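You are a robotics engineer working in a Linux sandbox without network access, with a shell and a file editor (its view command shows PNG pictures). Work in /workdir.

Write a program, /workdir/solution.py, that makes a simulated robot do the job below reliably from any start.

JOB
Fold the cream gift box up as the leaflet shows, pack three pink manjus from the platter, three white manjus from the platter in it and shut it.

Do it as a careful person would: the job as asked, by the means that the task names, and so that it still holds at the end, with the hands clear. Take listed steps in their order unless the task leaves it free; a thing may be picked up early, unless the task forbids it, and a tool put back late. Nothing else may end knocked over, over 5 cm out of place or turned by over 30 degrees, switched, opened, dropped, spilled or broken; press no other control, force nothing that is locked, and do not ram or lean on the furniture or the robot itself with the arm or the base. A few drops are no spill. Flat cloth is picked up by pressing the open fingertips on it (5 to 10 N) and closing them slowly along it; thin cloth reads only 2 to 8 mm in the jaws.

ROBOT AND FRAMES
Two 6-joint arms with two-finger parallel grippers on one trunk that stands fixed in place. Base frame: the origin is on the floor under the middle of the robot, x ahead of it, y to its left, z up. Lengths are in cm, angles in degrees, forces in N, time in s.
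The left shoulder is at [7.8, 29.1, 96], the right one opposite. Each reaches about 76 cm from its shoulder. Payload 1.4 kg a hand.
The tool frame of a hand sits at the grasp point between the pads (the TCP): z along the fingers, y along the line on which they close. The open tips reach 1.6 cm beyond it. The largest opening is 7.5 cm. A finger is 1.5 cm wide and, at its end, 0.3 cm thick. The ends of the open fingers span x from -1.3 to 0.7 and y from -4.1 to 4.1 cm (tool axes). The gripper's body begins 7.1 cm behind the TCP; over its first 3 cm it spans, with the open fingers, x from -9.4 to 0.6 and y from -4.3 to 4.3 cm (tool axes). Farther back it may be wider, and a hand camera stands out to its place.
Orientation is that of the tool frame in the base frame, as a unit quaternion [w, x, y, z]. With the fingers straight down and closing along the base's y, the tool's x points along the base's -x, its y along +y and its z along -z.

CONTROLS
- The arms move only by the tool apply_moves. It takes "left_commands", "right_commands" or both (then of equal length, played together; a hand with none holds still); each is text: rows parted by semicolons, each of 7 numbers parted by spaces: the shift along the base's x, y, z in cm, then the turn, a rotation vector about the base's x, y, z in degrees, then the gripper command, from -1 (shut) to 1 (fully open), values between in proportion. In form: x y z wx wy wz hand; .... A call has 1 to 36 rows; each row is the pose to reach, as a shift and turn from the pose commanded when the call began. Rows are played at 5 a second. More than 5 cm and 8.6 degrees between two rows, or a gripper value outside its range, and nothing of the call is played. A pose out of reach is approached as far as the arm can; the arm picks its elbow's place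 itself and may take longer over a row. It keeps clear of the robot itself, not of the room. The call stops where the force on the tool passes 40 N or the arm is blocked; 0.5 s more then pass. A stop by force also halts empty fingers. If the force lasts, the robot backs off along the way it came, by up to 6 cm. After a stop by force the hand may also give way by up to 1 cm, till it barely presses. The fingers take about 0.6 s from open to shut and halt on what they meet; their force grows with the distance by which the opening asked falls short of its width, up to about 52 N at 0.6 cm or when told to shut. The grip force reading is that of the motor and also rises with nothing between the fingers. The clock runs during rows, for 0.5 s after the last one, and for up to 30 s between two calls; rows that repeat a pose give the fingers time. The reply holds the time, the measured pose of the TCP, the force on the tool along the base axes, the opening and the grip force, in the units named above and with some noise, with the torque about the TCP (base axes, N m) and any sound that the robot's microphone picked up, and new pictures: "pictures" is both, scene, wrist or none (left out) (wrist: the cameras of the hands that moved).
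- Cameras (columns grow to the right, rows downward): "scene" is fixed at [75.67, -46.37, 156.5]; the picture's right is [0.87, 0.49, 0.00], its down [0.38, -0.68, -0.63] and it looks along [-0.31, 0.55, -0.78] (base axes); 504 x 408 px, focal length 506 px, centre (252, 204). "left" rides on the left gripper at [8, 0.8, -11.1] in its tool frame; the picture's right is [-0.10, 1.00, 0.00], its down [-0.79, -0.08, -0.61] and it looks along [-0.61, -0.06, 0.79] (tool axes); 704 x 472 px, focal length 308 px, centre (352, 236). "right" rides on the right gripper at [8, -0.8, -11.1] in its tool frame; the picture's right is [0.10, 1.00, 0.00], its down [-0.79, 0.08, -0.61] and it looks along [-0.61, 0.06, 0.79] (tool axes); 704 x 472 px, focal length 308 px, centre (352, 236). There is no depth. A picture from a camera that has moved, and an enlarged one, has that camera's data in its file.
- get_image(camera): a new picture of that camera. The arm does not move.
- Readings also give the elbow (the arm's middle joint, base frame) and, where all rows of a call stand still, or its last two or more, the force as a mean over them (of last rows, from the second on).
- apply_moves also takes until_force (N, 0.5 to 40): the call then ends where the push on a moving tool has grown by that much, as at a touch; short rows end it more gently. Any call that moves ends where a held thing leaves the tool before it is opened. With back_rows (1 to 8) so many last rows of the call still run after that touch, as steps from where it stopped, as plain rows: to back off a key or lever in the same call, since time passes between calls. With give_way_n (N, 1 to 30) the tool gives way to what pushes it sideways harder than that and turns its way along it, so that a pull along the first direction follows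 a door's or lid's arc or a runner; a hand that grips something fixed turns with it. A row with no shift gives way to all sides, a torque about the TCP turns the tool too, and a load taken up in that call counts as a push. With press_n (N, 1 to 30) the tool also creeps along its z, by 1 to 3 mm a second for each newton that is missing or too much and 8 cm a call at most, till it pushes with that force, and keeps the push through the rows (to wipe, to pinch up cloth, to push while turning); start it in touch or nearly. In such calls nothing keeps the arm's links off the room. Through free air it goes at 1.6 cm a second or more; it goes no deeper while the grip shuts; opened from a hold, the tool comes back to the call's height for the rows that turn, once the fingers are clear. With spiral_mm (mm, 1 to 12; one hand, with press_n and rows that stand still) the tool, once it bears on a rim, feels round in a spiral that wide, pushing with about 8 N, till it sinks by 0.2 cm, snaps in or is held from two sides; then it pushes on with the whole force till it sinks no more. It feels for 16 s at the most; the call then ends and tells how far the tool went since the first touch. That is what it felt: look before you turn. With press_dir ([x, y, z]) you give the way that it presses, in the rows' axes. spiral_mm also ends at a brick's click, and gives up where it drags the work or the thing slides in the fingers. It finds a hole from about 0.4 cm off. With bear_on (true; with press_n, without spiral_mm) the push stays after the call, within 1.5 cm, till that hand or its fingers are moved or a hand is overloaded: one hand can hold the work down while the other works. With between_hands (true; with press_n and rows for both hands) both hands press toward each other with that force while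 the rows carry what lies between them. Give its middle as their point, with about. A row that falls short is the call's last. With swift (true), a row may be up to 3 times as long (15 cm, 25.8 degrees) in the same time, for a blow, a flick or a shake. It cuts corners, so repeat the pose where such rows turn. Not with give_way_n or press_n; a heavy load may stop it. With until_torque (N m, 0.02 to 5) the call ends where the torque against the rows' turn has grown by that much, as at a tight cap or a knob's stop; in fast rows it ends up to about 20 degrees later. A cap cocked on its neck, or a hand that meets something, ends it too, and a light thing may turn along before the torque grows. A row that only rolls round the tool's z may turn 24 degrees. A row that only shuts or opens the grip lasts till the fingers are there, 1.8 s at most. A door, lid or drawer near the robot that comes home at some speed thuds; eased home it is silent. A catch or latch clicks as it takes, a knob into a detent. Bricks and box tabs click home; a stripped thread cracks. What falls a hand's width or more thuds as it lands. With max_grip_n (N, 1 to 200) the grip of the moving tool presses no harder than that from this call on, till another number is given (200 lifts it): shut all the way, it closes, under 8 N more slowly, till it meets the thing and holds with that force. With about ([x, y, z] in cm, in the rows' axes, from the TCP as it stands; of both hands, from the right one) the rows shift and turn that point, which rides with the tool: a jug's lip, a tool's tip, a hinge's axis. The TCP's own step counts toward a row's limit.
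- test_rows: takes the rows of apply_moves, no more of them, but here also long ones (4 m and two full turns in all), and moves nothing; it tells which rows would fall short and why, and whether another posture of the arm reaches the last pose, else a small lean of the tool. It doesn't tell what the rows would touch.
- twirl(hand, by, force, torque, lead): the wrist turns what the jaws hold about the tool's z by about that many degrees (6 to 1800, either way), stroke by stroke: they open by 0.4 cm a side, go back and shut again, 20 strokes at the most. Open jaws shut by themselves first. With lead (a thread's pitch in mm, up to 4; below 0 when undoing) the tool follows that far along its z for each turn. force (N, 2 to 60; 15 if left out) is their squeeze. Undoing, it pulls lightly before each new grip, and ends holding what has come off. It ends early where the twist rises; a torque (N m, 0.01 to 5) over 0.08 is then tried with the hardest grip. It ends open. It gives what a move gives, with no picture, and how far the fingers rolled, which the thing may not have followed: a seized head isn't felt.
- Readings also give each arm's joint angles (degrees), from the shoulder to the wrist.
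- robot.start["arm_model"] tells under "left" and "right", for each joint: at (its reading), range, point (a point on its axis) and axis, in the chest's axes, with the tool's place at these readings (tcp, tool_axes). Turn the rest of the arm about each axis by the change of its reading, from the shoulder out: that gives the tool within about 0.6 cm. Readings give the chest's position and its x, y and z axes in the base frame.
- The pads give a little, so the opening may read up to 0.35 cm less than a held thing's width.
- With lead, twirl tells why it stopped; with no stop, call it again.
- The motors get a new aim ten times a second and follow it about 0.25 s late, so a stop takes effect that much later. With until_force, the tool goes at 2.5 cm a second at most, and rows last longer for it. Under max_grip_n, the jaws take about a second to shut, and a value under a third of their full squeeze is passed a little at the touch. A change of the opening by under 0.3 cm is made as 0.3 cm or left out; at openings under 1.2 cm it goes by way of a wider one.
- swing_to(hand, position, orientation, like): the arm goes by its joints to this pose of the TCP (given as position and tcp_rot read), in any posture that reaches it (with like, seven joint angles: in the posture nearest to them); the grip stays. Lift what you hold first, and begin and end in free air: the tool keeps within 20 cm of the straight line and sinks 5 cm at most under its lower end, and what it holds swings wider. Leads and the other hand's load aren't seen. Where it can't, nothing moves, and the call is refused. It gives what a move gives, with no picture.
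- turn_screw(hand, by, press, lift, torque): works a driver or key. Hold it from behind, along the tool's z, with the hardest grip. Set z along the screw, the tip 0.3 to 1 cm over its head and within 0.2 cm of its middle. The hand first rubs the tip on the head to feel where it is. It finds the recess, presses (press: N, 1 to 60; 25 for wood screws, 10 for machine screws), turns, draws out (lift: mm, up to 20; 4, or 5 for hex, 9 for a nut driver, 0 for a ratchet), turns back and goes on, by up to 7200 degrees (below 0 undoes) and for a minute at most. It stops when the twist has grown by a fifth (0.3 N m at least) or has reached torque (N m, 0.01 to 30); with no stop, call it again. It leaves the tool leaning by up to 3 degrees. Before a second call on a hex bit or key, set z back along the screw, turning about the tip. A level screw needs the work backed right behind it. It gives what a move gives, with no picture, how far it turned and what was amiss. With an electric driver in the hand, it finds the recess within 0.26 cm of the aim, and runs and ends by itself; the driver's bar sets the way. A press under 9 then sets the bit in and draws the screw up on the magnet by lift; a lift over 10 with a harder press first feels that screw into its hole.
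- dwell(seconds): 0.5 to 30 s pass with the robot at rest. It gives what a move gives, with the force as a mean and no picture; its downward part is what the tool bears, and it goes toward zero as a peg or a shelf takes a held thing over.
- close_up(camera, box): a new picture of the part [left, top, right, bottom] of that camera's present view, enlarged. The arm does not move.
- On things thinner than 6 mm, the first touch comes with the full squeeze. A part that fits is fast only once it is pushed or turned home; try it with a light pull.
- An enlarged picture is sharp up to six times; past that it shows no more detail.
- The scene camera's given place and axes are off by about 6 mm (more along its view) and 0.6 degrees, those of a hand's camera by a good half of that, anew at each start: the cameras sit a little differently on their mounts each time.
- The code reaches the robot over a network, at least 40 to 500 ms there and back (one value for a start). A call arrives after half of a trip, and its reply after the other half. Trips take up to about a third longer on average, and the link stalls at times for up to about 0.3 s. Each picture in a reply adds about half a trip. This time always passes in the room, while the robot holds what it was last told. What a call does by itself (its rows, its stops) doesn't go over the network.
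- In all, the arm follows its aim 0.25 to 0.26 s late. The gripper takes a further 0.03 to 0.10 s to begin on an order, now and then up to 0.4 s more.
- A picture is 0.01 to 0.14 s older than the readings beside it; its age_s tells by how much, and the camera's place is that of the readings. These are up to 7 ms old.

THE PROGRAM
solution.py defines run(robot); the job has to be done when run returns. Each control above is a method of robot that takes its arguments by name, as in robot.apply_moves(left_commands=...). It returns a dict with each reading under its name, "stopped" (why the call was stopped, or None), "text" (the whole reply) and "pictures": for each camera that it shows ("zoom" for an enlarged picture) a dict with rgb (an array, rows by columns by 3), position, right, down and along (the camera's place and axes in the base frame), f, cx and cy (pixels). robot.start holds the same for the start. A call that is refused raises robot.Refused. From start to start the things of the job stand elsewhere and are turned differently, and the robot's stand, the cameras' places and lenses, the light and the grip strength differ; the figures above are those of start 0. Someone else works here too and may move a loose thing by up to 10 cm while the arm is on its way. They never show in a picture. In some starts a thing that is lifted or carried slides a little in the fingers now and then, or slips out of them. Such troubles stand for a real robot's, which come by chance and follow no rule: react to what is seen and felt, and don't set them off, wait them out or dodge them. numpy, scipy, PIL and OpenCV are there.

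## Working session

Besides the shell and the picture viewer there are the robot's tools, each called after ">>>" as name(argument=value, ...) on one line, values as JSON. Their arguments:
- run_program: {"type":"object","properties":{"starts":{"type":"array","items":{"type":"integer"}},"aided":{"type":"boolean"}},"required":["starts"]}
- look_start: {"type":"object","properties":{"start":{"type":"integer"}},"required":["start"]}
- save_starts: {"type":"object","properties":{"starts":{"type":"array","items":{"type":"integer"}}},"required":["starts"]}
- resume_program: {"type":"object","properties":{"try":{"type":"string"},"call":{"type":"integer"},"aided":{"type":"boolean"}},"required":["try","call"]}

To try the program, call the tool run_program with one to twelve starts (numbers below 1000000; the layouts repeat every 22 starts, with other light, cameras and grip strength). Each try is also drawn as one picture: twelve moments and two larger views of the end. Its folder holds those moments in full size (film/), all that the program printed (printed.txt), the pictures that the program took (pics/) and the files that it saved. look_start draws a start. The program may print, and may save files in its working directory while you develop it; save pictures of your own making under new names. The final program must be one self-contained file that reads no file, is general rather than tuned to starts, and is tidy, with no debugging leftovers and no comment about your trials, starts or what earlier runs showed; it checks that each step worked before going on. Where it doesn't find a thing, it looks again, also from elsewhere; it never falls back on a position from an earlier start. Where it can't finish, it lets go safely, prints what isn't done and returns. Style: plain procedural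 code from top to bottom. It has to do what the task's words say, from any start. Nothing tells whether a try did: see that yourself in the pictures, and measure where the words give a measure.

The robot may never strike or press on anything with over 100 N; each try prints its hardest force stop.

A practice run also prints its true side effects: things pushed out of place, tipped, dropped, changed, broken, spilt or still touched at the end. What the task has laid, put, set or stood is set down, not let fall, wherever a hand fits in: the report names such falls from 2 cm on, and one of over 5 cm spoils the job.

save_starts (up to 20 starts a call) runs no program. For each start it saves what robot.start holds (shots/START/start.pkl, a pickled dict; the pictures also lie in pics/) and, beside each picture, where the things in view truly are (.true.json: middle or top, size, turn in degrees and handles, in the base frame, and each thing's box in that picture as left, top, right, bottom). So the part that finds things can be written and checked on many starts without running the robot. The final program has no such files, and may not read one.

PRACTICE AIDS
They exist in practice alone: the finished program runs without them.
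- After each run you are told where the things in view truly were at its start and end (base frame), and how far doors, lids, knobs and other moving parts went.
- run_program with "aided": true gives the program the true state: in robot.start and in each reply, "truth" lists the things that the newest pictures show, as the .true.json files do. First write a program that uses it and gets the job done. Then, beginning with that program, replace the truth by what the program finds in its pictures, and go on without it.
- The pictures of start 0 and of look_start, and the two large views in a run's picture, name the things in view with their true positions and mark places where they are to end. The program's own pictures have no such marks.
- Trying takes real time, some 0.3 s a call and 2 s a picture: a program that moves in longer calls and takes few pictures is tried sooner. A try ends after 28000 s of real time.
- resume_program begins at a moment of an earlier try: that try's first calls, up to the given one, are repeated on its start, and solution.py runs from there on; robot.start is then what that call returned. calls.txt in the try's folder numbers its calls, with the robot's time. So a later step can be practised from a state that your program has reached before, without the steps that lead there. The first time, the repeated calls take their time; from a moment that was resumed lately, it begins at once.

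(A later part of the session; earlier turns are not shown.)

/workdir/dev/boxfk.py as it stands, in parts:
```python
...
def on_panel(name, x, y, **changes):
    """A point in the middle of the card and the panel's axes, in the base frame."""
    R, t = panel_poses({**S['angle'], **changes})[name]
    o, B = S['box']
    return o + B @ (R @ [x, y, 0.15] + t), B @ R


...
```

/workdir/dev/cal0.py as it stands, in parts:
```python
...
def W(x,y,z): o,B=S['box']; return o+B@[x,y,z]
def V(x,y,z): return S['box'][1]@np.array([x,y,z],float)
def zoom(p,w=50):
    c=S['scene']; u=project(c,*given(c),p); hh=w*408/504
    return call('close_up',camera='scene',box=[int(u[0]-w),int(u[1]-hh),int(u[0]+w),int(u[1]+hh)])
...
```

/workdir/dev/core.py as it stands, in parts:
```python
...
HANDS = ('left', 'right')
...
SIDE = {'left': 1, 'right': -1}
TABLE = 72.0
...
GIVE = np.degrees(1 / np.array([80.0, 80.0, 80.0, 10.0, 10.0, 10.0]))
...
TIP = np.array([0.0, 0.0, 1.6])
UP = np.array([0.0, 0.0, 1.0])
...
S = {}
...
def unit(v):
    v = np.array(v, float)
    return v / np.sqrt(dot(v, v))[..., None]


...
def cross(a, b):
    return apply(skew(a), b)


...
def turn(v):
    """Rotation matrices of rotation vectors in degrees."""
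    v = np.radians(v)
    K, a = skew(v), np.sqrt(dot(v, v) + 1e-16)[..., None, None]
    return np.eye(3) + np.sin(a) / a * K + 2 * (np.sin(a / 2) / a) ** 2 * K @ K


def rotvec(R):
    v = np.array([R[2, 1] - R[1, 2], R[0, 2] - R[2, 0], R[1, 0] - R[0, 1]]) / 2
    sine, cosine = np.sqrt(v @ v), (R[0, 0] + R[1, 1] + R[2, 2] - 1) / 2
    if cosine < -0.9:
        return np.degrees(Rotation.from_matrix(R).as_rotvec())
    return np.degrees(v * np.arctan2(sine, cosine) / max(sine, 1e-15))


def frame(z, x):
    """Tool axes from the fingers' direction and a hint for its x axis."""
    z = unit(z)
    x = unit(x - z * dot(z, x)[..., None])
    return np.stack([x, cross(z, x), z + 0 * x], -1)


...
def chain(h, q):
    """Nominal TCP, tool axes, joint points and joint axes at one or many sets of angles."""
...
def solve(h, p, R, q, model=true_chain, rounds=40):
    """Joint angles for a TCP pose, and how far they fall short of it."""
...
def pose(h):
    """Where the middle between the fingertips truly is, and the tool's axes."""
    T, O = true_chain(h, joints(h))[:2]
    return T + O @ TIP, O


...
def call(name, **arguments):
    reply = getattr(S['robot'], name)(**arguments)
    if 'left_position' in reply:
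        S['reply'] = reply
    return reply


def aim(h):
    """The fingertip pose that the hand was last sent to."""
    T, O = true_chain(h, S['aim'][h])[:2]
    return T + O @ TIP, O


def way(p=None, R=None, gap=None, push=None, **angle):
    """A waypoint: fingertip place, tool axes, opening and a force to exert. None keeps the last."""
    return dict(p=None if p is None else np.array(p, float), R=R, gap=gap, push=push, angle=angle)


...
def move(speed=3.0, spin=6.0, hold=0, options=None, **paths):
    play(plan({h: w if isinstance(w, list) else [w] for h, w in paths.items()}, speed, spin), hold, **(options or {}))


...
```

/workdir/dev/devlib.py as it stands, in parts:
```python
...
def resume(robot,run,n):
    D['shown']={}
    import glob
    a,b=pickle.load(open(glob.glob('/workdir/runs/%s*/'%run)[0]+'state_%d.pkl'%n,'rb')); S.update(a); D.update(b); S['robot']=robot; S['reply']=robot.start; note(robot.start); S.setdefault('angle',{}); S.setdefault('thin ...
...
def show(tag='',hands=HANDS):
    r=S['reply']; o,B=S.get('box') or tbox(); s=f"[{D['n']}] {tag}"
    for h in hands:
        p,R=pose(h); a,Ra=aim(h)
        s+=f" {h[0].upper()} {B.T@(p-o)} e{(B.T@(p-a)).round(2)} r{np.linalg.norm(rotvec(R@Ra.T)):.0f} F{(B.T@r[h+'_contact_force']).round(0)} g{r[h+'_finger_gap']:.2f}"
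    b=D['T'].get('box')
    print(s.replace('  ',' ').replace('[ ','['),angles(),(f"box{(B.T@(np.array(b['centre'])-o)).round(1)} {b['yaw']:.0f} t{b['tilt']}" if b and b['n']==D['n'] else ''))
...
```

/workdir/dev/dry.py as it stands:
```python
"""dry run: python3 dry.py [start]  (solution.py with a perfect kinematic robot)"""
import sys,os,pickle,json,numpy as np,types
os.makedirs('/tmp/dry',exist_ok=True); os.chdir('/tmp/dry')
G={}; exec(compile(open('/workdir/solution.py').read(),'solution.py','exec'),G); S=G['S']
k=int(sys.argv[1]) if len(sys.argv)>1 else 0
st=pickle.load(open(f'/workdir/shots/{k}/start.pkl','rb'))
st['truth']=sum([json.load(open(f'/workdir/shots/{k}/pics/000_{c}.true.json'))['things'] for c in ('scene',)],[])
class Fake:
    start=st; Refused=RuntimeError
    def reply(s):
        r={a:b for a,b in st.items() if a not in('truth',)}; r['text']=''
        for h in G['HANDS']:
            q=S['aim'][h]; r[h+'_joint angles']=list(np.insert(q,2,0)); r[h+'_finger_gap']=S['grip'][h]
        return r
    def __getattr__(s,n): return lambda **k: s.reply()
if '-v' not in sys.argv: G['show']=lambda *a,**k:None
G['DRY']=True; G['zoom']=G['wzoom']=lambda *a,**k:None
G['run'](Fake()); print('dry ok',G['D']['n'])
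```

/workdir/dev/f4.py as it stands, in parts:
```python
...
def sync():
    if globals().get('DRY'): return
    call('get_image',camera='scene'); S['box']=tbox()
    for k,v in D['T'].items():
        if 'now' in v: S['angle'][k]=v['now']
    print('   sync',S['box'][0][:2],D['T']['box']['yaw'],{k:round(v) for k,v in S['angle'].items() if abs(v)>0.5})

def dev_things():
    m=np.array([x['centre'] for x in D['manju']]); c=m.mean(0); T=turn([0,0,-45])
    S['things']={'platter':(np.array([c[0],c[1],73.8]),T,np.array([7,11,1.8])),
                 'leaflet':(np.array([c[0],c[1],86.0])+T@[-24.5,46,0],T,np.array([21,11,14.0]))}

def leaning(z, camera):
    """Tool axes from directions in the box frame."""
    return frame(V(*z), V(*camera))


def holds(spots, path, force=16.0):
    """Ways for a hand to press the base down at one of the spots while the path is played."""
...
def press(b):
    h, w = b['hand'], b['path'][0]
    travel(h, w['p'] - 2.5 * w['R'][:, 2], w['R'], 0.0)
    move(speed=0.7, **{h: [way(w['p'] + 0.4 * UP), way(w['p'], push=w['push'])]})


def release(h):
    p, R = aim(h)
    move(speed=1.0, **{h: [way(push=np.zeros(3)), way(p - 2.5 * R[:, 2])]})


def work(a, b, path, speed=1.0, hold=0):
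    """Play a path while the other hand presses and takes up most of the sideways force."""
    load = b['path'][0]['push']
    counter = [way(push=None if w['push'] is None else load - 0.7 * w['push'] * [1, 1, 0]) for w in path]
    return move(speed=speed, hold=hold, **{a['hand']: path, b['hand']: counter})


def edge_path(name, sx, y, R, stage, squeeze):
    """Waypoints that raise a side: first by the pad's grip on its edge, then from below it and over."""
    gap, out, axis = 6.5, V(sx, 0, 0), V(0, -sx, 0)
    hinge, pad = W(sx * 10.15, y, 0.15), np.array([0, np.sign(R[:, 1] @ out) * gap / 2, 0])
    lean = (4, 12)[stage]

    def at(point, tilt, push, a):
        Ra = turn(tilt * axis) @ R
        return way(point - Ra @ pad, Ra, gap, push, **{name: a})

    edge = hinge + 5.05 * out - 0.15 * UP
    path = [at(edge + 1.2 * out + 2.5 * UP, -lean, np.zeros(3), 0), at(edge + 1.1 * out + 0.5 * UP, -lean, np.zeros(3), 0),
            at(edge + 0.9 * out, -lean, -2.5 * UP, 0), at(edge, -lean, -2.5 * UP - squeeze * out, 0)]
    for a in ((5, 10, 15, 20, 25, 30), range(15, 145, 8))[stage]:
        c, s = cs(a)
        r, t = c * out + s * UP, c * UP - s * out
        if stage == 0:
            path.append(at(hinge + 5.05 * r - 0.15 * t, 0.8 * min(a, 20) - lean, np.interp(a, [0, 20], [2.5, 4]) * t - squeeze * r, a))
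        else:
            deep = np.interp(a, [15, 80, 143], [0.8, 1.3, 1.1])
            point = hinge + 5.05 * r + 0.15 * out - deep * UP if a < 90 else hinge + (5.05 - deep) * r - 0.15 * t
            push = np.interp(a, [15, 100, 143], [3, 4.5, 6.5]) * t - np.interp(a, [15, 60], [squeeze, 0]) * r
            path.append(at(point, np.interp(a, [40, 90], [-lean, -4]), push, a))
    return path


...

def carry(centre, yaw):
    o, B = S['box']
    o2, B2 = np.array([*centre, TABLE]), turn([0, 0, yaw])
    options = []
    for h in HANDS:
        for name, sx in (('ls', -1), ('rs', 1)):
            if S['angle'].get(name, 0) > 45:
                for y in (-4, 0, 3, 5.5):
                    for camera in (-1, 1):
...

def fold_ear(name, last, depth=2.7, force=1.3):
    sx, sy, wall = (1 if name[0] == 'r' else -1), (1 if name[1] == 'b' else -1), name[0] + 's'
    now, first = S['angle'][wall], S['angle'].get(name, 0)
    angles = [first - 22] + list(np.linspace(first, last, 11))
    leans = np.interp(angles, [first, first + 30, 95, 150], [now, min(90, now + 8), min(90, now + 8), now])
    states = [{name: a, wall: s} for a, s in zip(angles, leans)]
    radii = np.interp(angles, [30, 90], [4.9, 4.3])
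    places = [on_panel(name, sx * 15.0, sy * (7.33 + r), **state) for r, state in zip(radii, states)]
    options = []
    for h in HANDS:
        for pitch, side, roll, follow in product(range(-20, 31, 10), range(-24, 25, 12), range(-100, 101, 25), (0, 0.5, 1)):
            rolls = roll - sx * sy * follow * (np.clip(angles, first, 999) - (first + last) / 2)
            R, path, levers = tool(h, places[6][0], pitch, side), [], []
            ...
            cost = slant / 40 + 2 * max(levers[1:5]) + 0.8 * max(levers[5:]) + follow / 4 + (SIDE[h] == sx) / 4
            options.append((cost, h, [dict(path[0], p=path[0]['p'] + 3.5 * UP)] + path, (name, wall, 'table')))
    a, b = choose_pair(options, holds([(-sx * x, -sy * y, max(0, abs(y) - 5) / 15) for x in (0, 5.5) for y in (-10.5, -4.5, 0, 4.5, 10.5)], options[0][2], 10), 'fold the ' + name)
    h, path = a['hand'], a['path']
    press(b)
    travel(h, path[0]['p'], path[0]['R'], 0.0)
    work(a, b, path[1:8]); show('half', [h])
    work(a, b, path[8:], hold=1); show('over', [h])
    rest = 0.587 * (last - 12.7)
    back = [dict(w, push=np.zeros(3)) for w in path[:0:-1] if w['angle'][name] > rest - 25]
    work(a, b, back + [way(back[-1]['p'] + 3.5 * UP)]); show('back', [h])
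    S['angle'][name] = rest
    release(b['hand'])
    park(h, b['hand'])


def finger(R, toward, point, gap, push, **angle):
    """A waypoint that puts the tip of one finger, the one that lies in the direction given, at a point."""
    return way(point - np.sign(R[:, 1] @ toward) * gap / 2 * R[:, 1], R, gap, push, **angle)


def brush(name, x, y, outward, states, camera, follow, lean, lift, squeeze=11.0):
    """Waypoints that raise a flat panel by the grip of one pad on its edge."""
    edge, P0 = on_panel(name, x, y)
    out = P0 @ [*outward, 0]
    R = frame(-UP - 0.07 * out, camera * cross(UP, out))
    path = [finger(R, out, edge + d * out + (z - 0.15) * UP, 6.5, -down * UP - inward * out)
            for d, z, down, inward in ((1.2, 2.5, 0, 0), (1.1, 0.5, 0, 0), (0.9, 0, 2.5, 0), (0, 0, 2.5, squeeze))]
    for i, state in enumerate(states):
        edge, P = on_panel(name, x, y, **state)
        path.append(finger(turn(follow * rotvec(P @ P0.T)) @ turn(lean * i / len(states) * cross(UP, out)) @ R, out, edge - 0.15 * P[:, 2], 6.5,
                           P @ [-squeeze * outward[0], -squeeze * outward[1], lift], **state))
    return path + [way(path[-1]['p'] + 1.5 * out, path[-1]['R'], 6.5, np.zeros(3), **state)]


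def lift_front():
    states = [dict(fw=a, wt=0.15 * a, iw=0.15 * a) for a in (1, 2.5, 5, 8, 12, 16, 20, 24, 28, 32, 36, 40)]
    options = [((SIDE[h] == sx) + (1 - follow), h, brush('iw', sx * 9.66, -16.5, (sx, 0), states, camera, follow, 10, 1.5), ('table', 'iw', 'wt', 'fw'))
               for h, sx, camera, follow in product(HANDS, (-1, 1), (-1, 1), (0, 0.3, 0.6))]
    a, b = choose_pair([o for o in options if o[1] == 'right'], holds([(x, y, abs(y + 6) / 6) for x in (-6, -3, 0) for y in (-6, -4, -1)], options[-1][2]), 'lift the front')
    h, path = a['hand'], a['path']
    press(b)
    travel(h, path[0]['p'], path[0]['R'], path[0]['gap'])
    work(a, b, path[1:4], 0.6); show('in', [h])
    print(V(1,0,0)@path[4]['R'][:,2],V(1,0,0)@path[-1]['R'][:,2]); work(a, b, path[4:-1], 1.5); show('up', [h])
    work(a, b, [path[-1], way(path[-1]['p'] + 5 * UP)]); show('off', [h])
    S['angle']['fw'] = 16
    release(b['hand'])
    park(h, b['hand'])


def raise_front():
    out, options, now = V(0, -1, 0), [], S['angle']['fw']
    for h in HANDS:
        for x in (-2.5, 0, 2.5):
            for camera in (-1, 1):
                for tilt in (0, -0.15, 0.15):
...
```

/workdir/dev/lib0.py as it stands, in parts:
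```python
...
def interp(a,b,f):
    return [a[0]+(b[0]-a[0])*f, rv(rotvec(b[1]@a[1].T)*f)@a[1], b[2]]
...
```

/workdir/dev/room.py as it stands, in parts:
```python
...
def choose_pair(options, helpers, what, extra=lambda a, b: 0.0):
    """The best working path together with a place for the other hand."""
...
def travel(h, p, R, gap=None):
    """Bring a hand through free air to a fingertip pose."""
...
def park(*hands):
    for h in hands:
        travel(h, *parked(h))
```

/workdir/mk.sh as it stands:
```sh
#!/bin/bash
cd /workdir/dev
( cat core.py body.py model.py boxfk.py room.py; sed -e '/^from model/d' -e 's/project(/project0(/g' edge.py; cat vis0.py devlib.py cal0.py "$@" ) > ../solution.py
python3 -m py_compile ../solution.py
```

View /workdir/view/a.png

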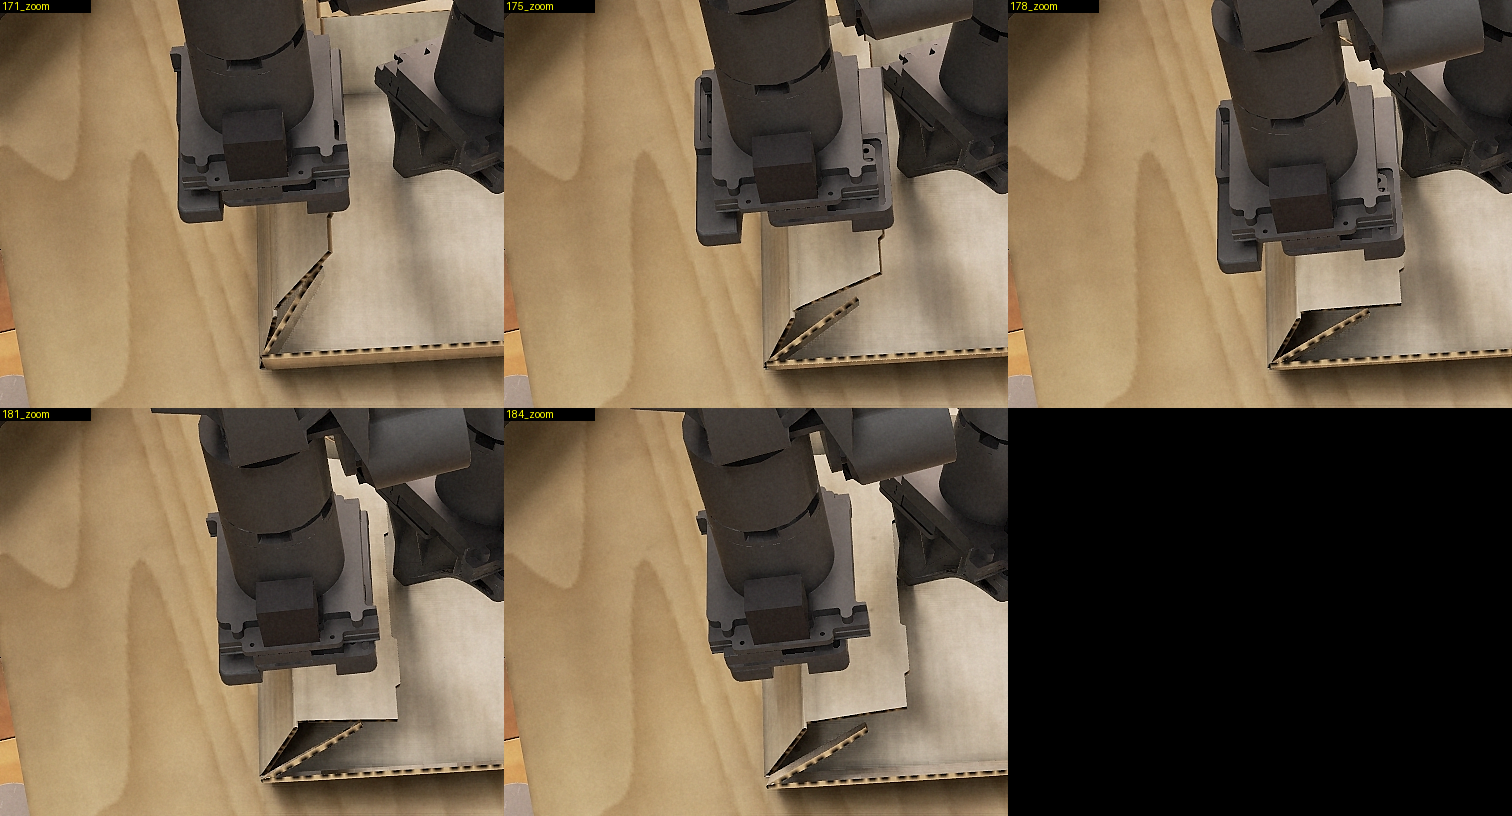

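```bash
cd /workdir/dev; cat > e12.py <<'E'
def run(robot):
    resume(robot,'030',59); dev_things(); sync()
    name,sx='ls',-1
    options=[]
    for y in (-2,0,2,4):
        for camera in (-1,1):
            R=leaning((0,0,-1),(0,camera,0))
            path=edge_path(name,sx,y,R,1,5.0)[8:]
            path=[dict(path[0],p=path[0]['p']+V(sx,0,4),push=np.zeros(3))]+path
            options.append((abs(y)/12,'left',path,('table',name,'lfe','lbe')))
    a,b=choose_pair(options,holds([(-sx*x,y,0) for x in (3,6) for y in (-5,-2.5,0,2.5,5)],path),'bend')
    h,path=a['hand'],a['path']
    press(b); travel(h,path[0]['p'],path[0]['R'],path[0]['gap'])
    for t in (0,0,5,10,20,30):
        work(a,b,path[1:-1]); show('over',[h])
        if t: call('dwell',seconds=t); sync()
        work(a,b,[dict(w,push=np.zeros(3)) for w in path[-2:0:-2]]+[path[0]]); show('back %d'%t,[h])
    call('dwell',seconds=20); sync()
E
cd ..; ./mk.sh f4.py e12.py; cd dev; OMP_NUM_THREADS=1 python3 dry.py 2>&1 | cut -c1-200
```

```text
 > bend l c0.3 ls7.0 p[-12.  4.  7.] z[ 0.2 -0. -1. ] x[-0. -1. 0.] r c0.2 rs2.7 p[ 6. -5. 0.] z[-0.  0.3 -1. ] x[ 0. -1. -0.3] apart 1.8
dry ok 79
```

>>> resume_program(try="030_start0", call=59, aided=true)

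```text
start 0: the program ran to its end; ended at 320 s after 26 calls; force stops 0; side effects: bun box is still touched; picture: runs/038_start0/film.png
truly, at the start (base frame, cm): cream gift box middle [40.8, 15.8, 72.1], turned -46.0 degrees; pink manju middle [63.1, 0.9, 74.2], turned -45.0 degrees; cream gift box inside top [40.9, 16.0, 72.3], turned -46.0 degrees; pink manju middle [57.6, -4.6, 74.2], turned -45.0 degrees; pink manju middle [52.1, -10.1, 74.2], turned -45.0 degrees; white manju middle [57.8, -15.8, 74.2], turned -45.0 degrees; white manju middle [63.3, -10.2, 74.2], turned -45.0 degrees; white manju middle [68.8, -4.7, 74.2], turned -45.0 degrees; cream gift box left front ear middle [24.6, 17.9, 72.1], turned to -0.0 degrees (shut 90.0, open 0.0); cream gift box front wall middle [33.4, 8.8, 72.1], turned to -0.0 degrees (shut 90.0, open 0.0); cream gift box wall top middle [31.3, 6.8, 72.1], turned to -0.0 degrees (shut 90.0, open 0.0); cream gift box left side middle [32.0, 25.0, 72.1], turned to 0.0 degrees (shut 90.0, open 0.0); cream gift box inner wall middle [29.3, 4.8, 72.1], turned to -0.0 degrees (shut 90.0, open 0.0); cream gift box right front ear middle [42.2, -0.4, 72.1], turned to -0.0 degrees (shut 90.0, open 0.0); cream gift box left back ear middle [39.3, 32.1, 72.1], turned to 0.0 degrees (shut 90.0, open 0.0); cream gift box back wall middle [48.2, 22.9, 72.1], turned to -0.0 degrees (shut 90.0, open 0.0)
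truly, at the end (base frame, cm): cream gift box middle [38.6, 13.0, 72.1], turned -45.0 degrees; pink manju middle [63.1, 0.9, 74.2], turned -45.0 degrees; cream gift box inside top [38.7, 13.1, 72.3], turned -45.0 degrees; pink manju middle [57.6, -4.6, 74.2], turned -45.0 degrees; pink manju middle [52.1, -10.1, 74.2], turned -45.0 degrees; white manju middle [57.8, -15.8, 74.2], turned -45.0 degrees; white manju middle [63.3, -10.2, 74.2], turned -45.0 degrees; white manju middle [68.8, -4.7, 74.2], turned -45.0 degrees; cream gift box right front ear middle [39.2, -2.0, 74.6], turned to -0.9 degrees (shut 90.0, open 0.0); cream gift box front wall middle [31.5, 5.7, 72.1], turned to 0.0 degrees (shut 90.0, open 0.0); cream gift box left side middle [31.2, 20.3, 74.7], turned to 83.1 degrees (shut 90.0, open 0.0); cream gift box right side middle [46.4, 5.3, 74.6], turned to 73.2 degrees (shut 90.0, open 0.0); cream gift box left back ear middle [38.3, 27.6, 74.7], turned to -0.8 degrees (shut 90.0, open 0.0); cream gift box wall top middle [29.4, 3.6, 72.2], turned to 0.0 degrees (shut 90.0, open 0.0); cream gift box inner wall middle [27.4, 1.6, 72.2], turned to 0.0 degrees (shut 90.0, open 0.0); cream gift box left front ear middle [24.0, 13.0, 74.7], turned to -0.8 degrees (shut 90.0, open 0.0)
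truly, parts that move: cream gift box left front ear turns from 90 (shut) to 0 (open) degrees: -0 at the start, -10.1 to -0 on the way, -0.8 at the end; cream gift box front wall turns from 90 (shut) to 0 (open) degrees: -0 at the start, -0 to -0 on the way, 0 at the end; cream gift box wall top turns from 90 (shut) to 0 (open) degrees: -0 at the start, -0 to -0 on the way, 0 at the end; cream gift box left side turns from 90 (shut) to 0 (open) degrees: 0 at the start, 0 to 139.5 on the way, 83.1 at the end; cream gift box inner wall turns from 90 (shut) to 0 (open) degrees: -0 at the start, -0 to -0 on the way, 0 at the end; cream gift box right front ear turns from 90 (shut) to 0 (open) degrees: -0 at the start, -0.9 to -0 on the way, -0.9 at the end; cream gift box left back ear turns from 90 (shut) to 0 (open) degrees: 0 at the start, -10.1 to 0 on the way, -0.8 at the end; cream gift box back wall turns from 90 (shut) to 0 (open) degrees: -0 at the start, -0 to -0 on the way, -0 at the end
   sync [38.6 13. ] -44.0 {'ls': 68, 'lfe': -1, 'rfe': -1, 'lbe': -1, 'rs': 73}
 > bend l c0.3 ls7.0 p[-12.  4.  7.] z[ 0.2 -0. -1. ] x[-0. -1. 0.] r c0.2 rs3.3 p[ 6. -5. 0.] z[-0.  0.3 -1. ] x[ 0. -1. -0.3] apart 1.8
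[64] over L [-3.57 4.59 3.26] e[0.67 0.59 0. ] r2 F[-6. -0. 6.] g6.56 ls=138 lbe=-6 rs=73 box[0.  0.  0.1] -44 t0
[65] back 0 L [-11.58  3.94  7.59] e[-0.02 -0.06 0.18] r1 F[1. -0. -1.] g6.51 lfe=-1 ls=77 lbe=-1 box[0.  0.  0.1] -44 t0
[66] over L [-3.53 4.66 3.36] e[0.71 0.66 0.1 ] r3 F[-4. -0. 7.] g6.53 ls=138 lbe=-5 box[0.  0.  0.1] -44 t0
[67] back 0 L [-11.62  3.93  7.5 ] e[-0.06 -0.07 0.09] r1 F[2. 2. -0.] g6.51 ls=79 lbe=-1 box[0.  0.  0.1] -44 t0
[68] over L [-3.45 4.67 3.51] e[0.79 0.67 0.25] r3 F[-5. -1. 4.] g6.56 ls=138 lbe=-5 box[0.  0.  0.1] -44 t0
   sync [38.6 13. ] -44.0 {'ls': 138, 'lfe': -7, 'rfe': -1, 'lbe': -7, 'rs': 73, 'rbe': -1}
[71] back 5 L [-11.55  3.92  7.55] e[-0.  -0.08 0.14] r1 F[1. 1. -0.] g6.51 ls=82 lbe=-1 box[0.  0.  0.1] -44 t0
[72] over L [-3.4  4.67 3.43] e[0.84 0.67 0.17] r3 F[-5. -1. 5.] g6.56 lfe=-6 ls=138 lbe=-6 box[0.  0.  0.1] -44 t0
   sync [38.6 13. ] -44.0 {'ls': 139, 'lfe': -9, 'rfe': -1, 'lbe': -8, 'rs': 73, 'rbe': -1}
[75] back 10 L [-11.46  3.88  7.59] e[0.09 -0.12 0.18] r1 F[2. 2. -0.] g6.51 lfe=-1 ls=83 lbe=-1 box[0.  0.  0.1] -44 t0
[76] over L [-3.37 4.78 3.54] e[0.87 0.78 0.28] r3 F[-5. -0. 6.] g6.53 lfe=-6 ls=138 lbe=-6 box[0.  0.  0.1] -44 t0
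   sync [38.6 13. ] -44.0 {'ls': 139, 'lfe': -9, 'rfe': -1, 'lbe': -9, 'rs': 73, 'rbe': -1}
[79] back 20 L [-11.58  3.84  7.46] e[-0.02 -0.16 0.05] r1 F[1. 0. -0.] g6.51 lfe=-1 ls=83 lbe=-1 box[0.  0.  0.1] -44 t0
[80] over L [-3.24 4.67 3.59] e[0.99 0.67 0.33] r3 F[-4. 1. 6.] g6.53 lfe=-7 ls=138 lbe=-7 box[0.  0.  0.1] -44 t0
   sync [38.6 13. ] -45.0 {'ls': 140, 'lfe': -10, 'rfe': -1, 'lbe': -10, 'rs': 73, 'rbe': -1}
[83] back 30 L [-11.64  3.61  7.46] e[-0.01 -0.19 0.05] r1 F[1. 1. -0.] g6.51 lfe=-1 ls=83 lbe=-1 box[0.  0.  0.1] -45 t0
   sync [38.6 13. ] -45.0 {'ls': 83, 'lfe': -1, 'rfe': -1, 'lbe': -1, 'rs': 73, 'rbe': -1}
```

```bash
cd /workdir
cd dev; python3 - <<'E'
s=open('f4.py').read()
head=s[:s.index('def edge_path')]
carry=s[s.index('def carry'):s.index('def fold_ear')]
ear=s[s.index('def fold_ear'):s.index('def finger')]
ear=ear.replace("    rest = 0.587 * (last - 12.7)\n","    call('dwell', seconds=7)\n    rest = 0.6 * last\n").replace("[now, min(90, now + 8), min(90, now + 8), now]","[now, min(90, now + 8), min(90, now + 8), min(now, 72)]")
new='''
def finger(R, toward, point, gap, push, **angle):
    """A waypoint that puts the tip of one finger, the one that lies in the direction given, at a point."""
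    return way(point - np.sign(R[:, 1] @ toward) * gap / 2 * R[:, 1], R, gap, push, **angle)


def brush(name, x, y, outward, states, camera, tilt, follow, lean, lift, squeeze):
    """Waypoints that raise a flat panel by the grip of one pad on its edge."""
    edge, P0 = on_panel(name, x, y)
    out = P0 @ [*outward, 0]
    along = cross(UP, out)
    R = frame(-UP - 0.07 * out + tilt * along, camera * along)
    path = [finger(R, out, edge + d * out + (z - 0.15) * UP, 6.5, -down * UP - inward * out)
            for d, z, down, inward in ((1.2, 2.5, 0, 0), (1.1, 0.5, 0, 0), (0.9, 0, 2.5, 0), (0, 0, 2.5, squeeze))]
    for i, state in enumerate(states):
        edge, P = on_panel(name, x, y, **state)
        Ri = turn(follow * rotvec(P @ P0.T)) @ turn(lean * i / len(states) * along) @ R
        path.append(finger(Ri, out, edge - 0.15 * P[:, 2], 6.5, P @ [-squeeze * outward[0], -squeeze * outward[1], lift], **state))
    free = way(path[-1]['p'] + 1.5 * out, Ri, 6.5, np.zeros(3), **state)
    return path + [free, dict(free, p=free['p'] + 3 * UP)]


def scoop(name, x, y, outward, states, forces, camera, tilt, deep=1.3):
    """Waypoints that push a raised panel over: with a pad behind its edge, past the upright with the tip on its face."""
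    out, path = V(*outward, 0), []
    along = cross(UP, out)
    for state, force in zip(states, forces):
        edge, P = on_panel(name, x, y, **state)
        r, t = P @ [*outward, 0], P[:, 2]
        lean = np.interp(r @ out, [0, 0.8], [0.07, 0.21])
        point = edge - 0.15 * t - deep * (unit(UP - lean * out) if r @ out > 0 else r)
        point[2] = max(point[2], TABLE + 0.2)
        push = force * unit(t - out * max(0, r @ out))
        path.append(finger(frame(-UP - lean * out + tilt * along, camera * along), out, point, 6.5, push, **state))
    before = dict(path[0], p=path[0]['p'] + 1.2 * out, push=np.zeros(3))
    return [dict(before, p=before['p'] + (deep + 2) * UP), before] + path


def perform(options, spots, what, press_n=16.0, extra=lambda a, b: 0.0):
    """Choose a path, hold the box down with the other hand and go to the path's beginning."""
    a, b = choose_pair(options, holds(spots, options[0][2], press_n), what, extra)
    press(b)
    travel(a['hand'], *[a['path'][0][k] for k in ('p', 'R', 'gap')])
    return a, b


def finish(a, b):
    release(b['hand'])
    park(a['hand'], b['hand'])


def in_line(a, b):
    """The cost of holding beside the line of the working hand's push."""
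    w = max((w for w in a['path'] if w['push'] is not None), key=lambda w: np.linalg.norm(w['push'][:2]))
    return abs(cross(w['p'] - b['path'][0]['p'], w['push'])[2]) / 40


def lift(options, spots, what, press_n=16.0):
    a, b = perform(options, spots, what, press_n, in_line)
    work(a, b, a['path'][1:4], 0.6); show('in', [a['hand']])
    work(a, b, a['path'][4:-2], 1.5); show('up', [a['hand']])
    call('dwell', seconds=2)
    work(a, b, a['path'][-2:])
    finish(a, b)


def bend(options, spots, what, seconds):
    a, b = perform(options, spots, what, 14.0, in_line)
    path = a['path']
    work(a, b, path[1:], hold=1); show('over', [a['hand']])
    call('dwell', seconds=seconds)
    back = [dict(w, push=np.zeros(3)) for w in path[-2:len(path) // 3:-1]]
    work(a, b, back + [way(back[-1]['p'] + 3.5 * UP)])
    finish(a, b)


def side_options(name, make):
    sx = 1 if name == 'rs' else -1
    options = [(abs(y) / 12 + abs(tilt) * 20 + (SIDE[h] == sx), h, make(sx * 15.2, y, (sx, 0), camera, tilt), ('table', name, name[0] + 'fe', name[0] + 'be'))
               for h, y, camera, tilt in product(HANDS, range(-6, 7, 2), (-1, 1), (0, -0.1, 0.1))]
    return options, [(-sx * x, y, 0) for x in (3, 6) for y in (-5, -2.5, 0, 2.5, 5)]


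def lift_side(name):
    states = [{name: a} for a in range(5, 31, 5)]
    lift(*side_options(name, lambda x, y, out, camera, tilt: brush(name, x, y, out, states, camera, tilt, 0.6, 0, 3.0, 11.0)), 'lift the ' + name)
    S['angle'][name] = 12


def bend_side(name, last):
    angles = np.linspace(S['angle'][name], last, max(4, int(last - S['angle'][name]) // 8))
    states, forces = [{name: a} for a in angles], np.interp(angles, [angles[0], angles[0] + 60, 128, 145], [1.5, 3.5, 4.5, 8])
    if last < 100: forces = 0 * forces + 1.0
    bend(*side_options(name, lambda x, y, out, camera, tilt: scoop(name, x, y, out, states, forces, camera, tilt, 1.6)), 'bend the ' + name, 8 if last > 100 else 0.5)
    S['angle'][name] = 85


def lift_front():
    states = [dict(fw=a, wt=0.15 * a, iw=0.15 * a) for a in (1, 2.5, 5, 8, 12, 16, 20, 24, 28, 32)]
    options = [((SIDE[h] == sx) + (1 - follow), h, brush('iw', sx * 9.72, -15.5, (sx, 0), states, camera, 0, follow, 10, 1.5, 9.0), ('table', 'iw', 'wt', 'fw'))
               for h, sx, camera, follow in product(HANDS, (-1, 1), (-1, 1), (0, 0.3, 0.6))]
    lift(options, [(x, y, 0) for x in (-4, -2, 0, 2, 4) for y in (-6.5, -5, -3)], 'lift the front', 23.0)
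    S['angle']['fw'] = 16


def bend_front():
    angles = np.linspace(S['angle']['fw'], 86, 9)
    states = [dict(fw=a, wt=b, iw=b) for a, b in zip(angles, np.interp(angles, [angles[0], angles[0] + 30], [0, 6]))]
    options = [(abs(x) / 12 + abs(tilt) * 5, h, scoop('iw', x, -18.22, (0, -1), states, [2.0] * 9, camera, tilt, 2.0), ('table', 'iw', 'wt', 'fw'))
               for h, x, camera, tilt in product(HANDS, (-2.5, 0, 2.5), (-1, 1), (0, -0.15, 0.15))]
    bend(options, [(x, y, max(0, y) / 5) for x in (-6, -3, 0, 3, 6) for y in (-1, 1.5, 4)], 'raise the front', 3)
    S['angle']['fw'] = 50


def trimmed(a, b, w, limit=4.0, rounds=1):
    """Go to a waypoint, and add to the push what the hand's error shows to be missing."""
    h = a['hand']
    for _ in range(rounds):
        work(a, b, [dict(w, push=w['push'] + a['trim'])], 0.6)
        T, O, P, A = chain(h, S['aim'][h])
        J = np.radians(cross(A, T + O @ TIP - P))
        give = J.T @ (GIVE[:, None] * J) * 0.573
        trim = a['trim'] + 0.7 * np.linalg.solve(give, aim(h)[0] - pose(h)[0])
        a['trim'] = trim * min(1, limit / np.linalg.norm(trim))


def roll_front(reach=3.4):
    inward, options = V(0, 1, 0), []
    now = S['angle']['fw']
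    states = [(now - 10, 0), (now, 0), ((now + 86) / 2, 3), (86, 6), (88, 14), (88, 22), (88, 30), (88, 38), (88, 46), (89, 54), (90, 62), (90, 70), (90, 78), (90, 86)]
    for h, x, camera, tilt, lean in product(HANDS, (-2.5, 0, 2.5), (-1, 1), (0, -0.15, 0.15), (0.1, 0.2)):
        path = []
        for fw, fold in states:
            R = leaning((tilt, lean * np.interp(fold, [54, 86], [1, 0]), -1), (camera, 0, 0))
            state = dict(fw=fw, wt=fold, iw=fold)
            point, P = on_panel('iw', x, -13.44 - reach, **state)
            point = point - 0.15 * P[:, 2] - np.interp(fold, [0, 6, 38, 46], [0.55, 0.3, 0.22, 0]) * inward
            wall = on_panel('fw', x, -12.75, **state)[0] - 0.15 * inward
            gap = np.clip((point - wall) @ R[:, 1] * np.sign(R[:, 1] @ inward) + np.interp(fold, [38, 54], [0.8, 0]), 0, 7.5) * (fold > 10)
            push = np.interp(fold, [0, 6, 45, 90], [0, 2, 3.5, 5]) * P[:, 2]
            path.append(finger(R, inward, point, gap, push * ([1, 1, 1] if fold < 50 else [0, 0, 1]), **state))
        options.append((abs(x) / 12 + abs(tilt) * 5 + (0.2 - lean) * 3, h, [dict(path[0], p=path[0]['p'] + 3 * UP)] + path, ('iw', 'wt', 'fw', 'rfe', 'lfe')))
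    a, b = perform(options, [(x, y, max(0, y - 2) / 5) for x in (-6, -3, 0, 3, 6) for y in (1.5, 3.5, 5.5)], 'roll the front')
    h, path = a['hand'], a['path'][1:]
    a['trim'] = np.zeros(3)
    work(a, b, path[:3])
    for i in range(3, len(path)):
        trimmed(a, b, path[i]); show(str(states[i]) + str((S['box'][1].T @ a['trim']).round()), [h]); zoom(W(0, -6, 3), 70) if i % 2 else 0
    move(hold=4, options=dict(max_grip_n=25), **{h: way(gap=0.0)}); show('squeeze', [h])
    move(speed=0.7, **{h: [way(gap=3.0, push=np.zeros(3)), way(), way(), way(aim(h)[0] + 6 * UP)]}); show('off', [h])
    S['angle'].update(fw=90, wt=90, iw=90, rs=90, ls=90, rfe=90, lfe=90)
    finish(a, b)
'''
open('f5.py','w').write(head+carry+ear+new)
E
cat > e13.py <<'E'
def run(robot):
    resume(robot,'030',59); dev_things(); sync()
    if globals().get('DRY'): S['angle'].update(ls=70,rs=70)
    for s in ('ls','rs'): bend_side(s,144); sync()
    carry((40.5,13),-45); sync()
    for e,l in (('lfe',155),('rfe',155),('lbe',157),('rbe',157)):
        fold_ear(e,l); sync()
    for s in ('ls','rs'):
        if globals().get('DRY'): S['angle'][s]=70
        bend_side(s,93); sync()
    lift_front(); sync()
    if S['angle']['fw']>6:
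        bend_front(); sync()
        if S['angle']['fw']>20: roll_front(); sync()
E
cd ..; ./mk.sh f5.py e13.py; cd dev; OMP_NUM_THREADS=1 python3 dry.py 2>&1 | cut -c1-200
```

```text
 > bend the ls l c0.0 robot5.6 p[-10.  0.  7.] z[ 0.1 0. -1. ] x[-0. -1. -0.] r c0.7 rs2.9 p[3. 0. 0.] z[-0.  0.6 -0.8] x[-0.7 -0.6 -0.4] apart 1.4
 > bend the rs r c0.5 rs6.5 p[10. -6. 7.] z[-0.1 -0. -1. ] x[-0. -1. 0.] l c0.6 ls0.9 p[-6. -5. 0.] z[ 0.3 0. -1. ] x[ 0.2 -1. -0. ] apart 0.4
 > carry l c0.0 lbe1.4 p[-12.  3.  7.] z[ 0.3 -0. -1. ] x[-0. -1. 0.] 
 > fold the lfe l c5.5 robot0.3 p[-14. -11.  6.] z[ 0.4 -0.3 -0.9] x[-0.7 0.5 -0.5] r c0.2 rs2.7 p[6. 0. 0.] z[-0.  0.3 -1. ] x[ 0. -1. -0.3] apart 0.2
 > fold the rfe r c4.6 platter5.0 p[ 14. -11.  6.] z[ 0.2 0.3 -0.9] x[-1.  0.2 -0.1] l c0.0 rs2.0 p[-0. 4. 0.] z[ 0. 0. -1.] x[-0.9 -0.4 0. ] apart 3.5
 > fold the lbe l c2.6 ls5.0 p[-14. 11.  6.] z[ 0.3 -0.1 -1. ] x[-0.1 -1.  0.1] r c0.2 rfe2.3 p[ 0. -4. 0.] z[-0.  0.3 -1. ] x[ 0.1 -1. -0.3] apart 1.9
 > fold the rbe l c5.5 rbe4.9 p[14. 11. 6.] z[ 0.1 0.3 -1. ] x[ 0.2 -1. -0.2] r c0.8 lfe1.8 p[ -0. -11.  0.] z[-0.  0.3 -1. ] x[ 0.8 -0.6 -0.2] apart 3.0
 > bend the ls l c0.3 lbe5.8 p[-10.  4.  7.] z[ 0.1 0. -1. ] x[-0. -1. 0.] r c0.2 rfe1.7 p[ 6. -3. 0.] z[-0.  0.3 -1. ] x[ 0. -1. -0.3] apart 2.1
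 > bend the rs l c1.2 rbe5.8 p[10. -2. 7.] z[-0.1 -0. -1. ] x[-0. -1. 0.] r c0.9 rfe1.4 p[-3. -5. 0.] z[-0.1 0.7 -0.7] x[-0.6 -0.6 -0.5] apart 1.2
   travel score left -0.2
 > lift the front r c1.0 rs1.4 p[ 8. -16.  3.] z[-0.1 -0. -1. ] x[-0. -1. 0.] l c0.5 lbe1.4 p[-4. -3. 0.] z[ 0.1 -0.2 -1. ] x[-0.5 -0.9 0.2] apart 2.7
 > raise the front r c0.0 robot1.7 p[ 0. -16.  6.] z[-0.  0.2 -1. ] x[-1. -0. 0.] l c1.2 rbe1.4 p[0. 2. 0.] z[ 0.2 -0.5 -0.9] x[-0.4 -0.8 0.4] apart 2.9
 > roll the front r c0.2 base1.2 p[ 2. -15.  9.] z[-0.  0.2 -1. ] x[-1. -0. 0.] l c0.2 iw1.6 p[-6. 2. 0.] z[ 0.2 0.1 -1. ] x[-0.9 -0.4 -0.3] apart 1.4
dry ok 179
```

>>> resume_program(try="030_start0", call=59, aided=true)

```text
start 0: the program ran to its end; ended at 660 s after 139 calls; force stops 0; side effects: none; picture: runs/039_start0/film.png
truly, at the start (base frame, cm): cream gift box middle [40.8, 15.8, 72.1], turned -46.0 degrees; pink manju middle [63.1, 0.9, 74.2], turned -45.0 degrees; cream gift box inside top [40.9, 16.0, 72.3], turned -46.0 degrees; pink manju middle [57.6, -4.6, 74.2], turned -45.0 degrees; pink manju middle [52.1, -10.1, 74.2], turned -45.0 degrees; white manju middle [57.8, -15.8, 74.2], turned -45.0 degrees; white manju middle [63.3, -10.2, 74.2], turned -45.0 degrees; white manju middle [68.8, -4.7, 74.2], turned -45.0 degrees; cream gift box left front ear middle [24.6, 17.9, 72.1], turned to -0.0 degrees (shut 90.0, open 0.0); cream gift box front wall middle [33.4, 8.8, 72.1], turned to -0.0 degrees (shut 90.0, open 0.0); cream gift box wall top middle [31.3, 6.8, 72.1], turned to -0.0 degrees (shut 90.0, open 0.0); cream gift box left side middle [32.0, 25.0, 72.1], turned to 0.0 degrees (shut 90.0, open 0.0); cream gift box inner wall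 middle [29.3, 4.8, 72.1], turned to -0.0 degrees (shut 90.0, open 0.0); cream gift box right front ear middle [42.2, -0.4, 72.1], turned to -0.0 degrees (shut 90.0, open 0.0); cream gift box left back ear middle [39.3, 32.1, 72.1], turned to 0.0 degrees (shut 90.0, open 0.0); cream gift box back wall middle [48.2, 22.9, 72.1], turned to -0.0 degrees (shut 90.0, open 0.0)
truly, at the end (base frame, cm): cream gift box middle [42.8, 14.5, 72.2], turned -47.0 degrees; pink manju middle [63.1, 0.9, 74.2], turned -45.0 degrees; cream gift box inside top [42.9, 14.6, 72.3], turned -47.0 degrees; pink manju middle [57.6, -4.6, 74.2], turned -45.0 degrees; pink manju middle [52.1, -10.1, 74.2], turned -45.0 degrees; white manju middle [57.8, -15.8, 74.2], turned -45.0 degrees; white manju middle [63.3, -10.2, 74.2], turned -45.0 degrees; white manju middle [68.8, -4.7, 74.2], turned -45.0 degrees; cream gift box left lid wing middle [49.7, 36.8, 72.2], turned to 0.0 degrees (shut 90.0, open 0.0); cream gift box left side middle [35.6, 22.2, 74.7], turned to 82.4 degrees (shut 90.0, open 0.0); cream gift box left back ear middle [42.7, 24.9, 75.1], turned to 96.9 degrees (shut 90.0, open 0.0); cream gift box left front ear middle [32.4, 15.3, 75.1], turned to 95.6 degrees (shut 90.0, open 0.0); cream gift box back wall middle [50.3, 21.4, 72.2], turned to 0.0 degrees (shut 90.0, open 0.0); cream gift box lid middle [57.4, 28.0, 72.2], turned to -0.1 degrees (shut 90.0, open 0.0); cream gift box inner wall middle [34.1, 6.6, 79.3], turned to 1.4 degrees (shut 90.0, open 0.0); cream gift box right front ear middle [42.5, 4.0, 75.0], turned to 90.9 degrees (shut 90.0, open 0.0)
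truly, parts that move: cream gift box left front ear turns from 90 (shut) to 0 (open) degrees: -0 at the start, -8.7 to 161.6 on the way, 95.6 at the end; cream gift box front wall turns from 90 (shut) to 0 (open) degrees: -0 at the start, -0 to 92.4 on the way, 52.7 at the end; cream gift box wall top turns from 90 (shut) to 0 (open) degrees: -0 at the start, -0 to 36.3 on the way, 18.7 at the end; cream gift box left side turns from 90 (shut) to 0 (open) degrees: 0 at the start, 0 to 138.8 on the way, 82.4 at the end; cream gift box inner wall turns from 90 (shut) to 0 (open) degrees: -0 at the start, -0 to 13.2 on the way, 1.4 at the end; cream gift box right front ear turns from 90 (shut) to 0 (open) degrees: -0 at the start, -11.6 to 154 on the way, 90.9 at the end; cream gift box left back ear turns from 90 (shut) to 0 (open) degrees: 0 at the start, -8.6 to 163.8 on the way, 96.9 at the end; cream gift box back wall turns from 90 (shut) to 0 (open) degrees: -0 at the start, -0.5 to 0.3 on the way, 0 at the end
 fw=31 wt=4 iw=2 box[ 0.1 -0.1  0.1] -49 t0
   sync [40.8 12.9] -49.0 {'ls': 83, 'lfe': 96, 'rfe': 91, 'lbe': 97, 'iw': 1, 'rs': 84, 'fw': 11, 'wt': 1, 'rbe': 98}
 > raise the front r c0.0 robot1.4 p[ 0. -16.  5.] z[ 0.  0.2 -1. ] x[-1. -0. -0.] l c1.2 lbe1.4 p[-0. 1. 0.] z[ 0.2 -0.5 -0.9] x[-0.4 -0.9 0.4] apart 2.8
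[165] over R [-0.23 -4.32 9.23] e[-0.23 0.19 0.3 ] r1 F[0. -5. 1.] g6.49 fw=85 wt=7 iw=6 box[0.  0.  0.1] -49 t0
   sync [40.8 12.8] -49.0 {'ls': 83, 'lfe': 96, 'rfe': 91, 'lbe': 97, 'iw': 1, 'rs': 84, 'fw': 46, 'wt': 1, 'rbe': 98}
 > roll the front r c0.2 base1.2 p[ 2. -16.  8.] z[ 0.  0.2 -1. ] x[-1. -0. -0.] l c0.2 iw1.6 p[-6. 1. 0.] z[ 0.2 0.1 -1. ] x[-0.8 -0.5 -0.3] apart 1.4
[176] (86, 6)[0. -1. 0.] R [2.25 -7.42 9.48] e[-0.25 0.53 0.16] r1 F[-0. -4. 0.] g0.00 fw=89 wt=4 iw=3 box[0.  0.  0.1] -49 t0
[178] (88, 14)[1. -1. -0.] R [2.31 -7.67 9.09] e[-0.19 0.36 0.33] r1 F[-0. 0. 3.] g2.88 lfe=98 fw=91 wt=10 iw=9 rfe=99 box[0.  0.  0.1] -49 t0
[179] (88, 22)[0. 0. -2.] R [2.34 -7.64 8.71] e[-0.16 -0.14 0.55] r1 F[-0. -4. 4.] g3.63 lfe=104 wt=13 iw=11 rfe=105 box[0.  0.  0.1] -49 t0
[181] (88, 30)[0. 0. -2.] R [2.45 -7.16 7.34] e[-0.05 -0.12 -0.02] r1 F[0. -6. 6.] g4.29 lfe=109 fw=92 wt=31 iw=13 rfe=110 box[-0.1  0.1  0.1] -49 t0
[182] (88, 38)[-0. 1. -4.] R [2.45 -7.25 7.3 ] e[-0.05 -0.57 0.87] r1 F[0. -5. 10.] g4.55  box[-0.1  0.1  0.1] -49 t0
[184] (88, 46)[-0. 2. -4.] R [2.43 -7.19 7.27] e[-0.07 -1.05 1.81] r2 F[2. -10. 16.] g4.53 wt=33 iw=11 box[-0.1  0.1  0.1] -49 t0
[185] (89, 54)[-0. 2. -4.] R [2.44 -6.85 7.27] e[-0.07 -1.08 2.83] r2 F[2. -10. 20.] g3.78 wt=34 iw=10 box[-0.1  0.1  0.1] -49 t0
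[187] (90, 62)[-1. 2. -4.] R [2.4 -6.66 7.3 ] e[-0.11 -0.84 3.76] r2 F[2. -12. 23.] g3.32  box[-0.1  0.1  0.1] -49 t0
[188] (90, 70)[-1. 1. -4.] R [2.35 -6.39 7.37] e[-0.15 -0.27 4.54] r2 F[2. -11. 23.] g2.75 wt=35 iw=8 box[-0.1  0.1  0.1] -49 t0
[190] (90, 78)[-1. 1. -4.] R [2.3 -6.14 7.35] e[-0.2  0.41 5.06] r3 F[3. -9. 24.] g2.13  box[-0.1  0.1  0.1] -49 t0
[191] (90, 86)[-0. 1. -4.] R [2.28 -5.93 7.32] e[-0.22 1.14 5.37] r4 F[3. -6. 22.] g1.43  box[-0.1  0.1  0.1] -49 t0
[193] squeeze R [2.21 -5.52 7. ] e[-0.29 1.55 5.05] r5 F[3. -6. 21.] g0.00 lfe=108 wt=36 iw=7 rfe=109 box[-0.1  0.1  0.1] -49 t0
[194] off R [2.51 -7.81 8.27] e[0.01 -0.74 0.32] r2 F[1. -3. -1.] g2.97 lfe=96 fw=90 wt=23 iw=3 rfe=91 box[-0.1  0.1  0.1] -49 t0
   sync [42.8 14.5] -47.0 {'ls': 82, 'lfe': 96, 'rfe': 91, 'lbe': 97, 'iw': 1, 'rs': 84, 'fw': 53, 'wt': 19, 'rbe': 98}
```

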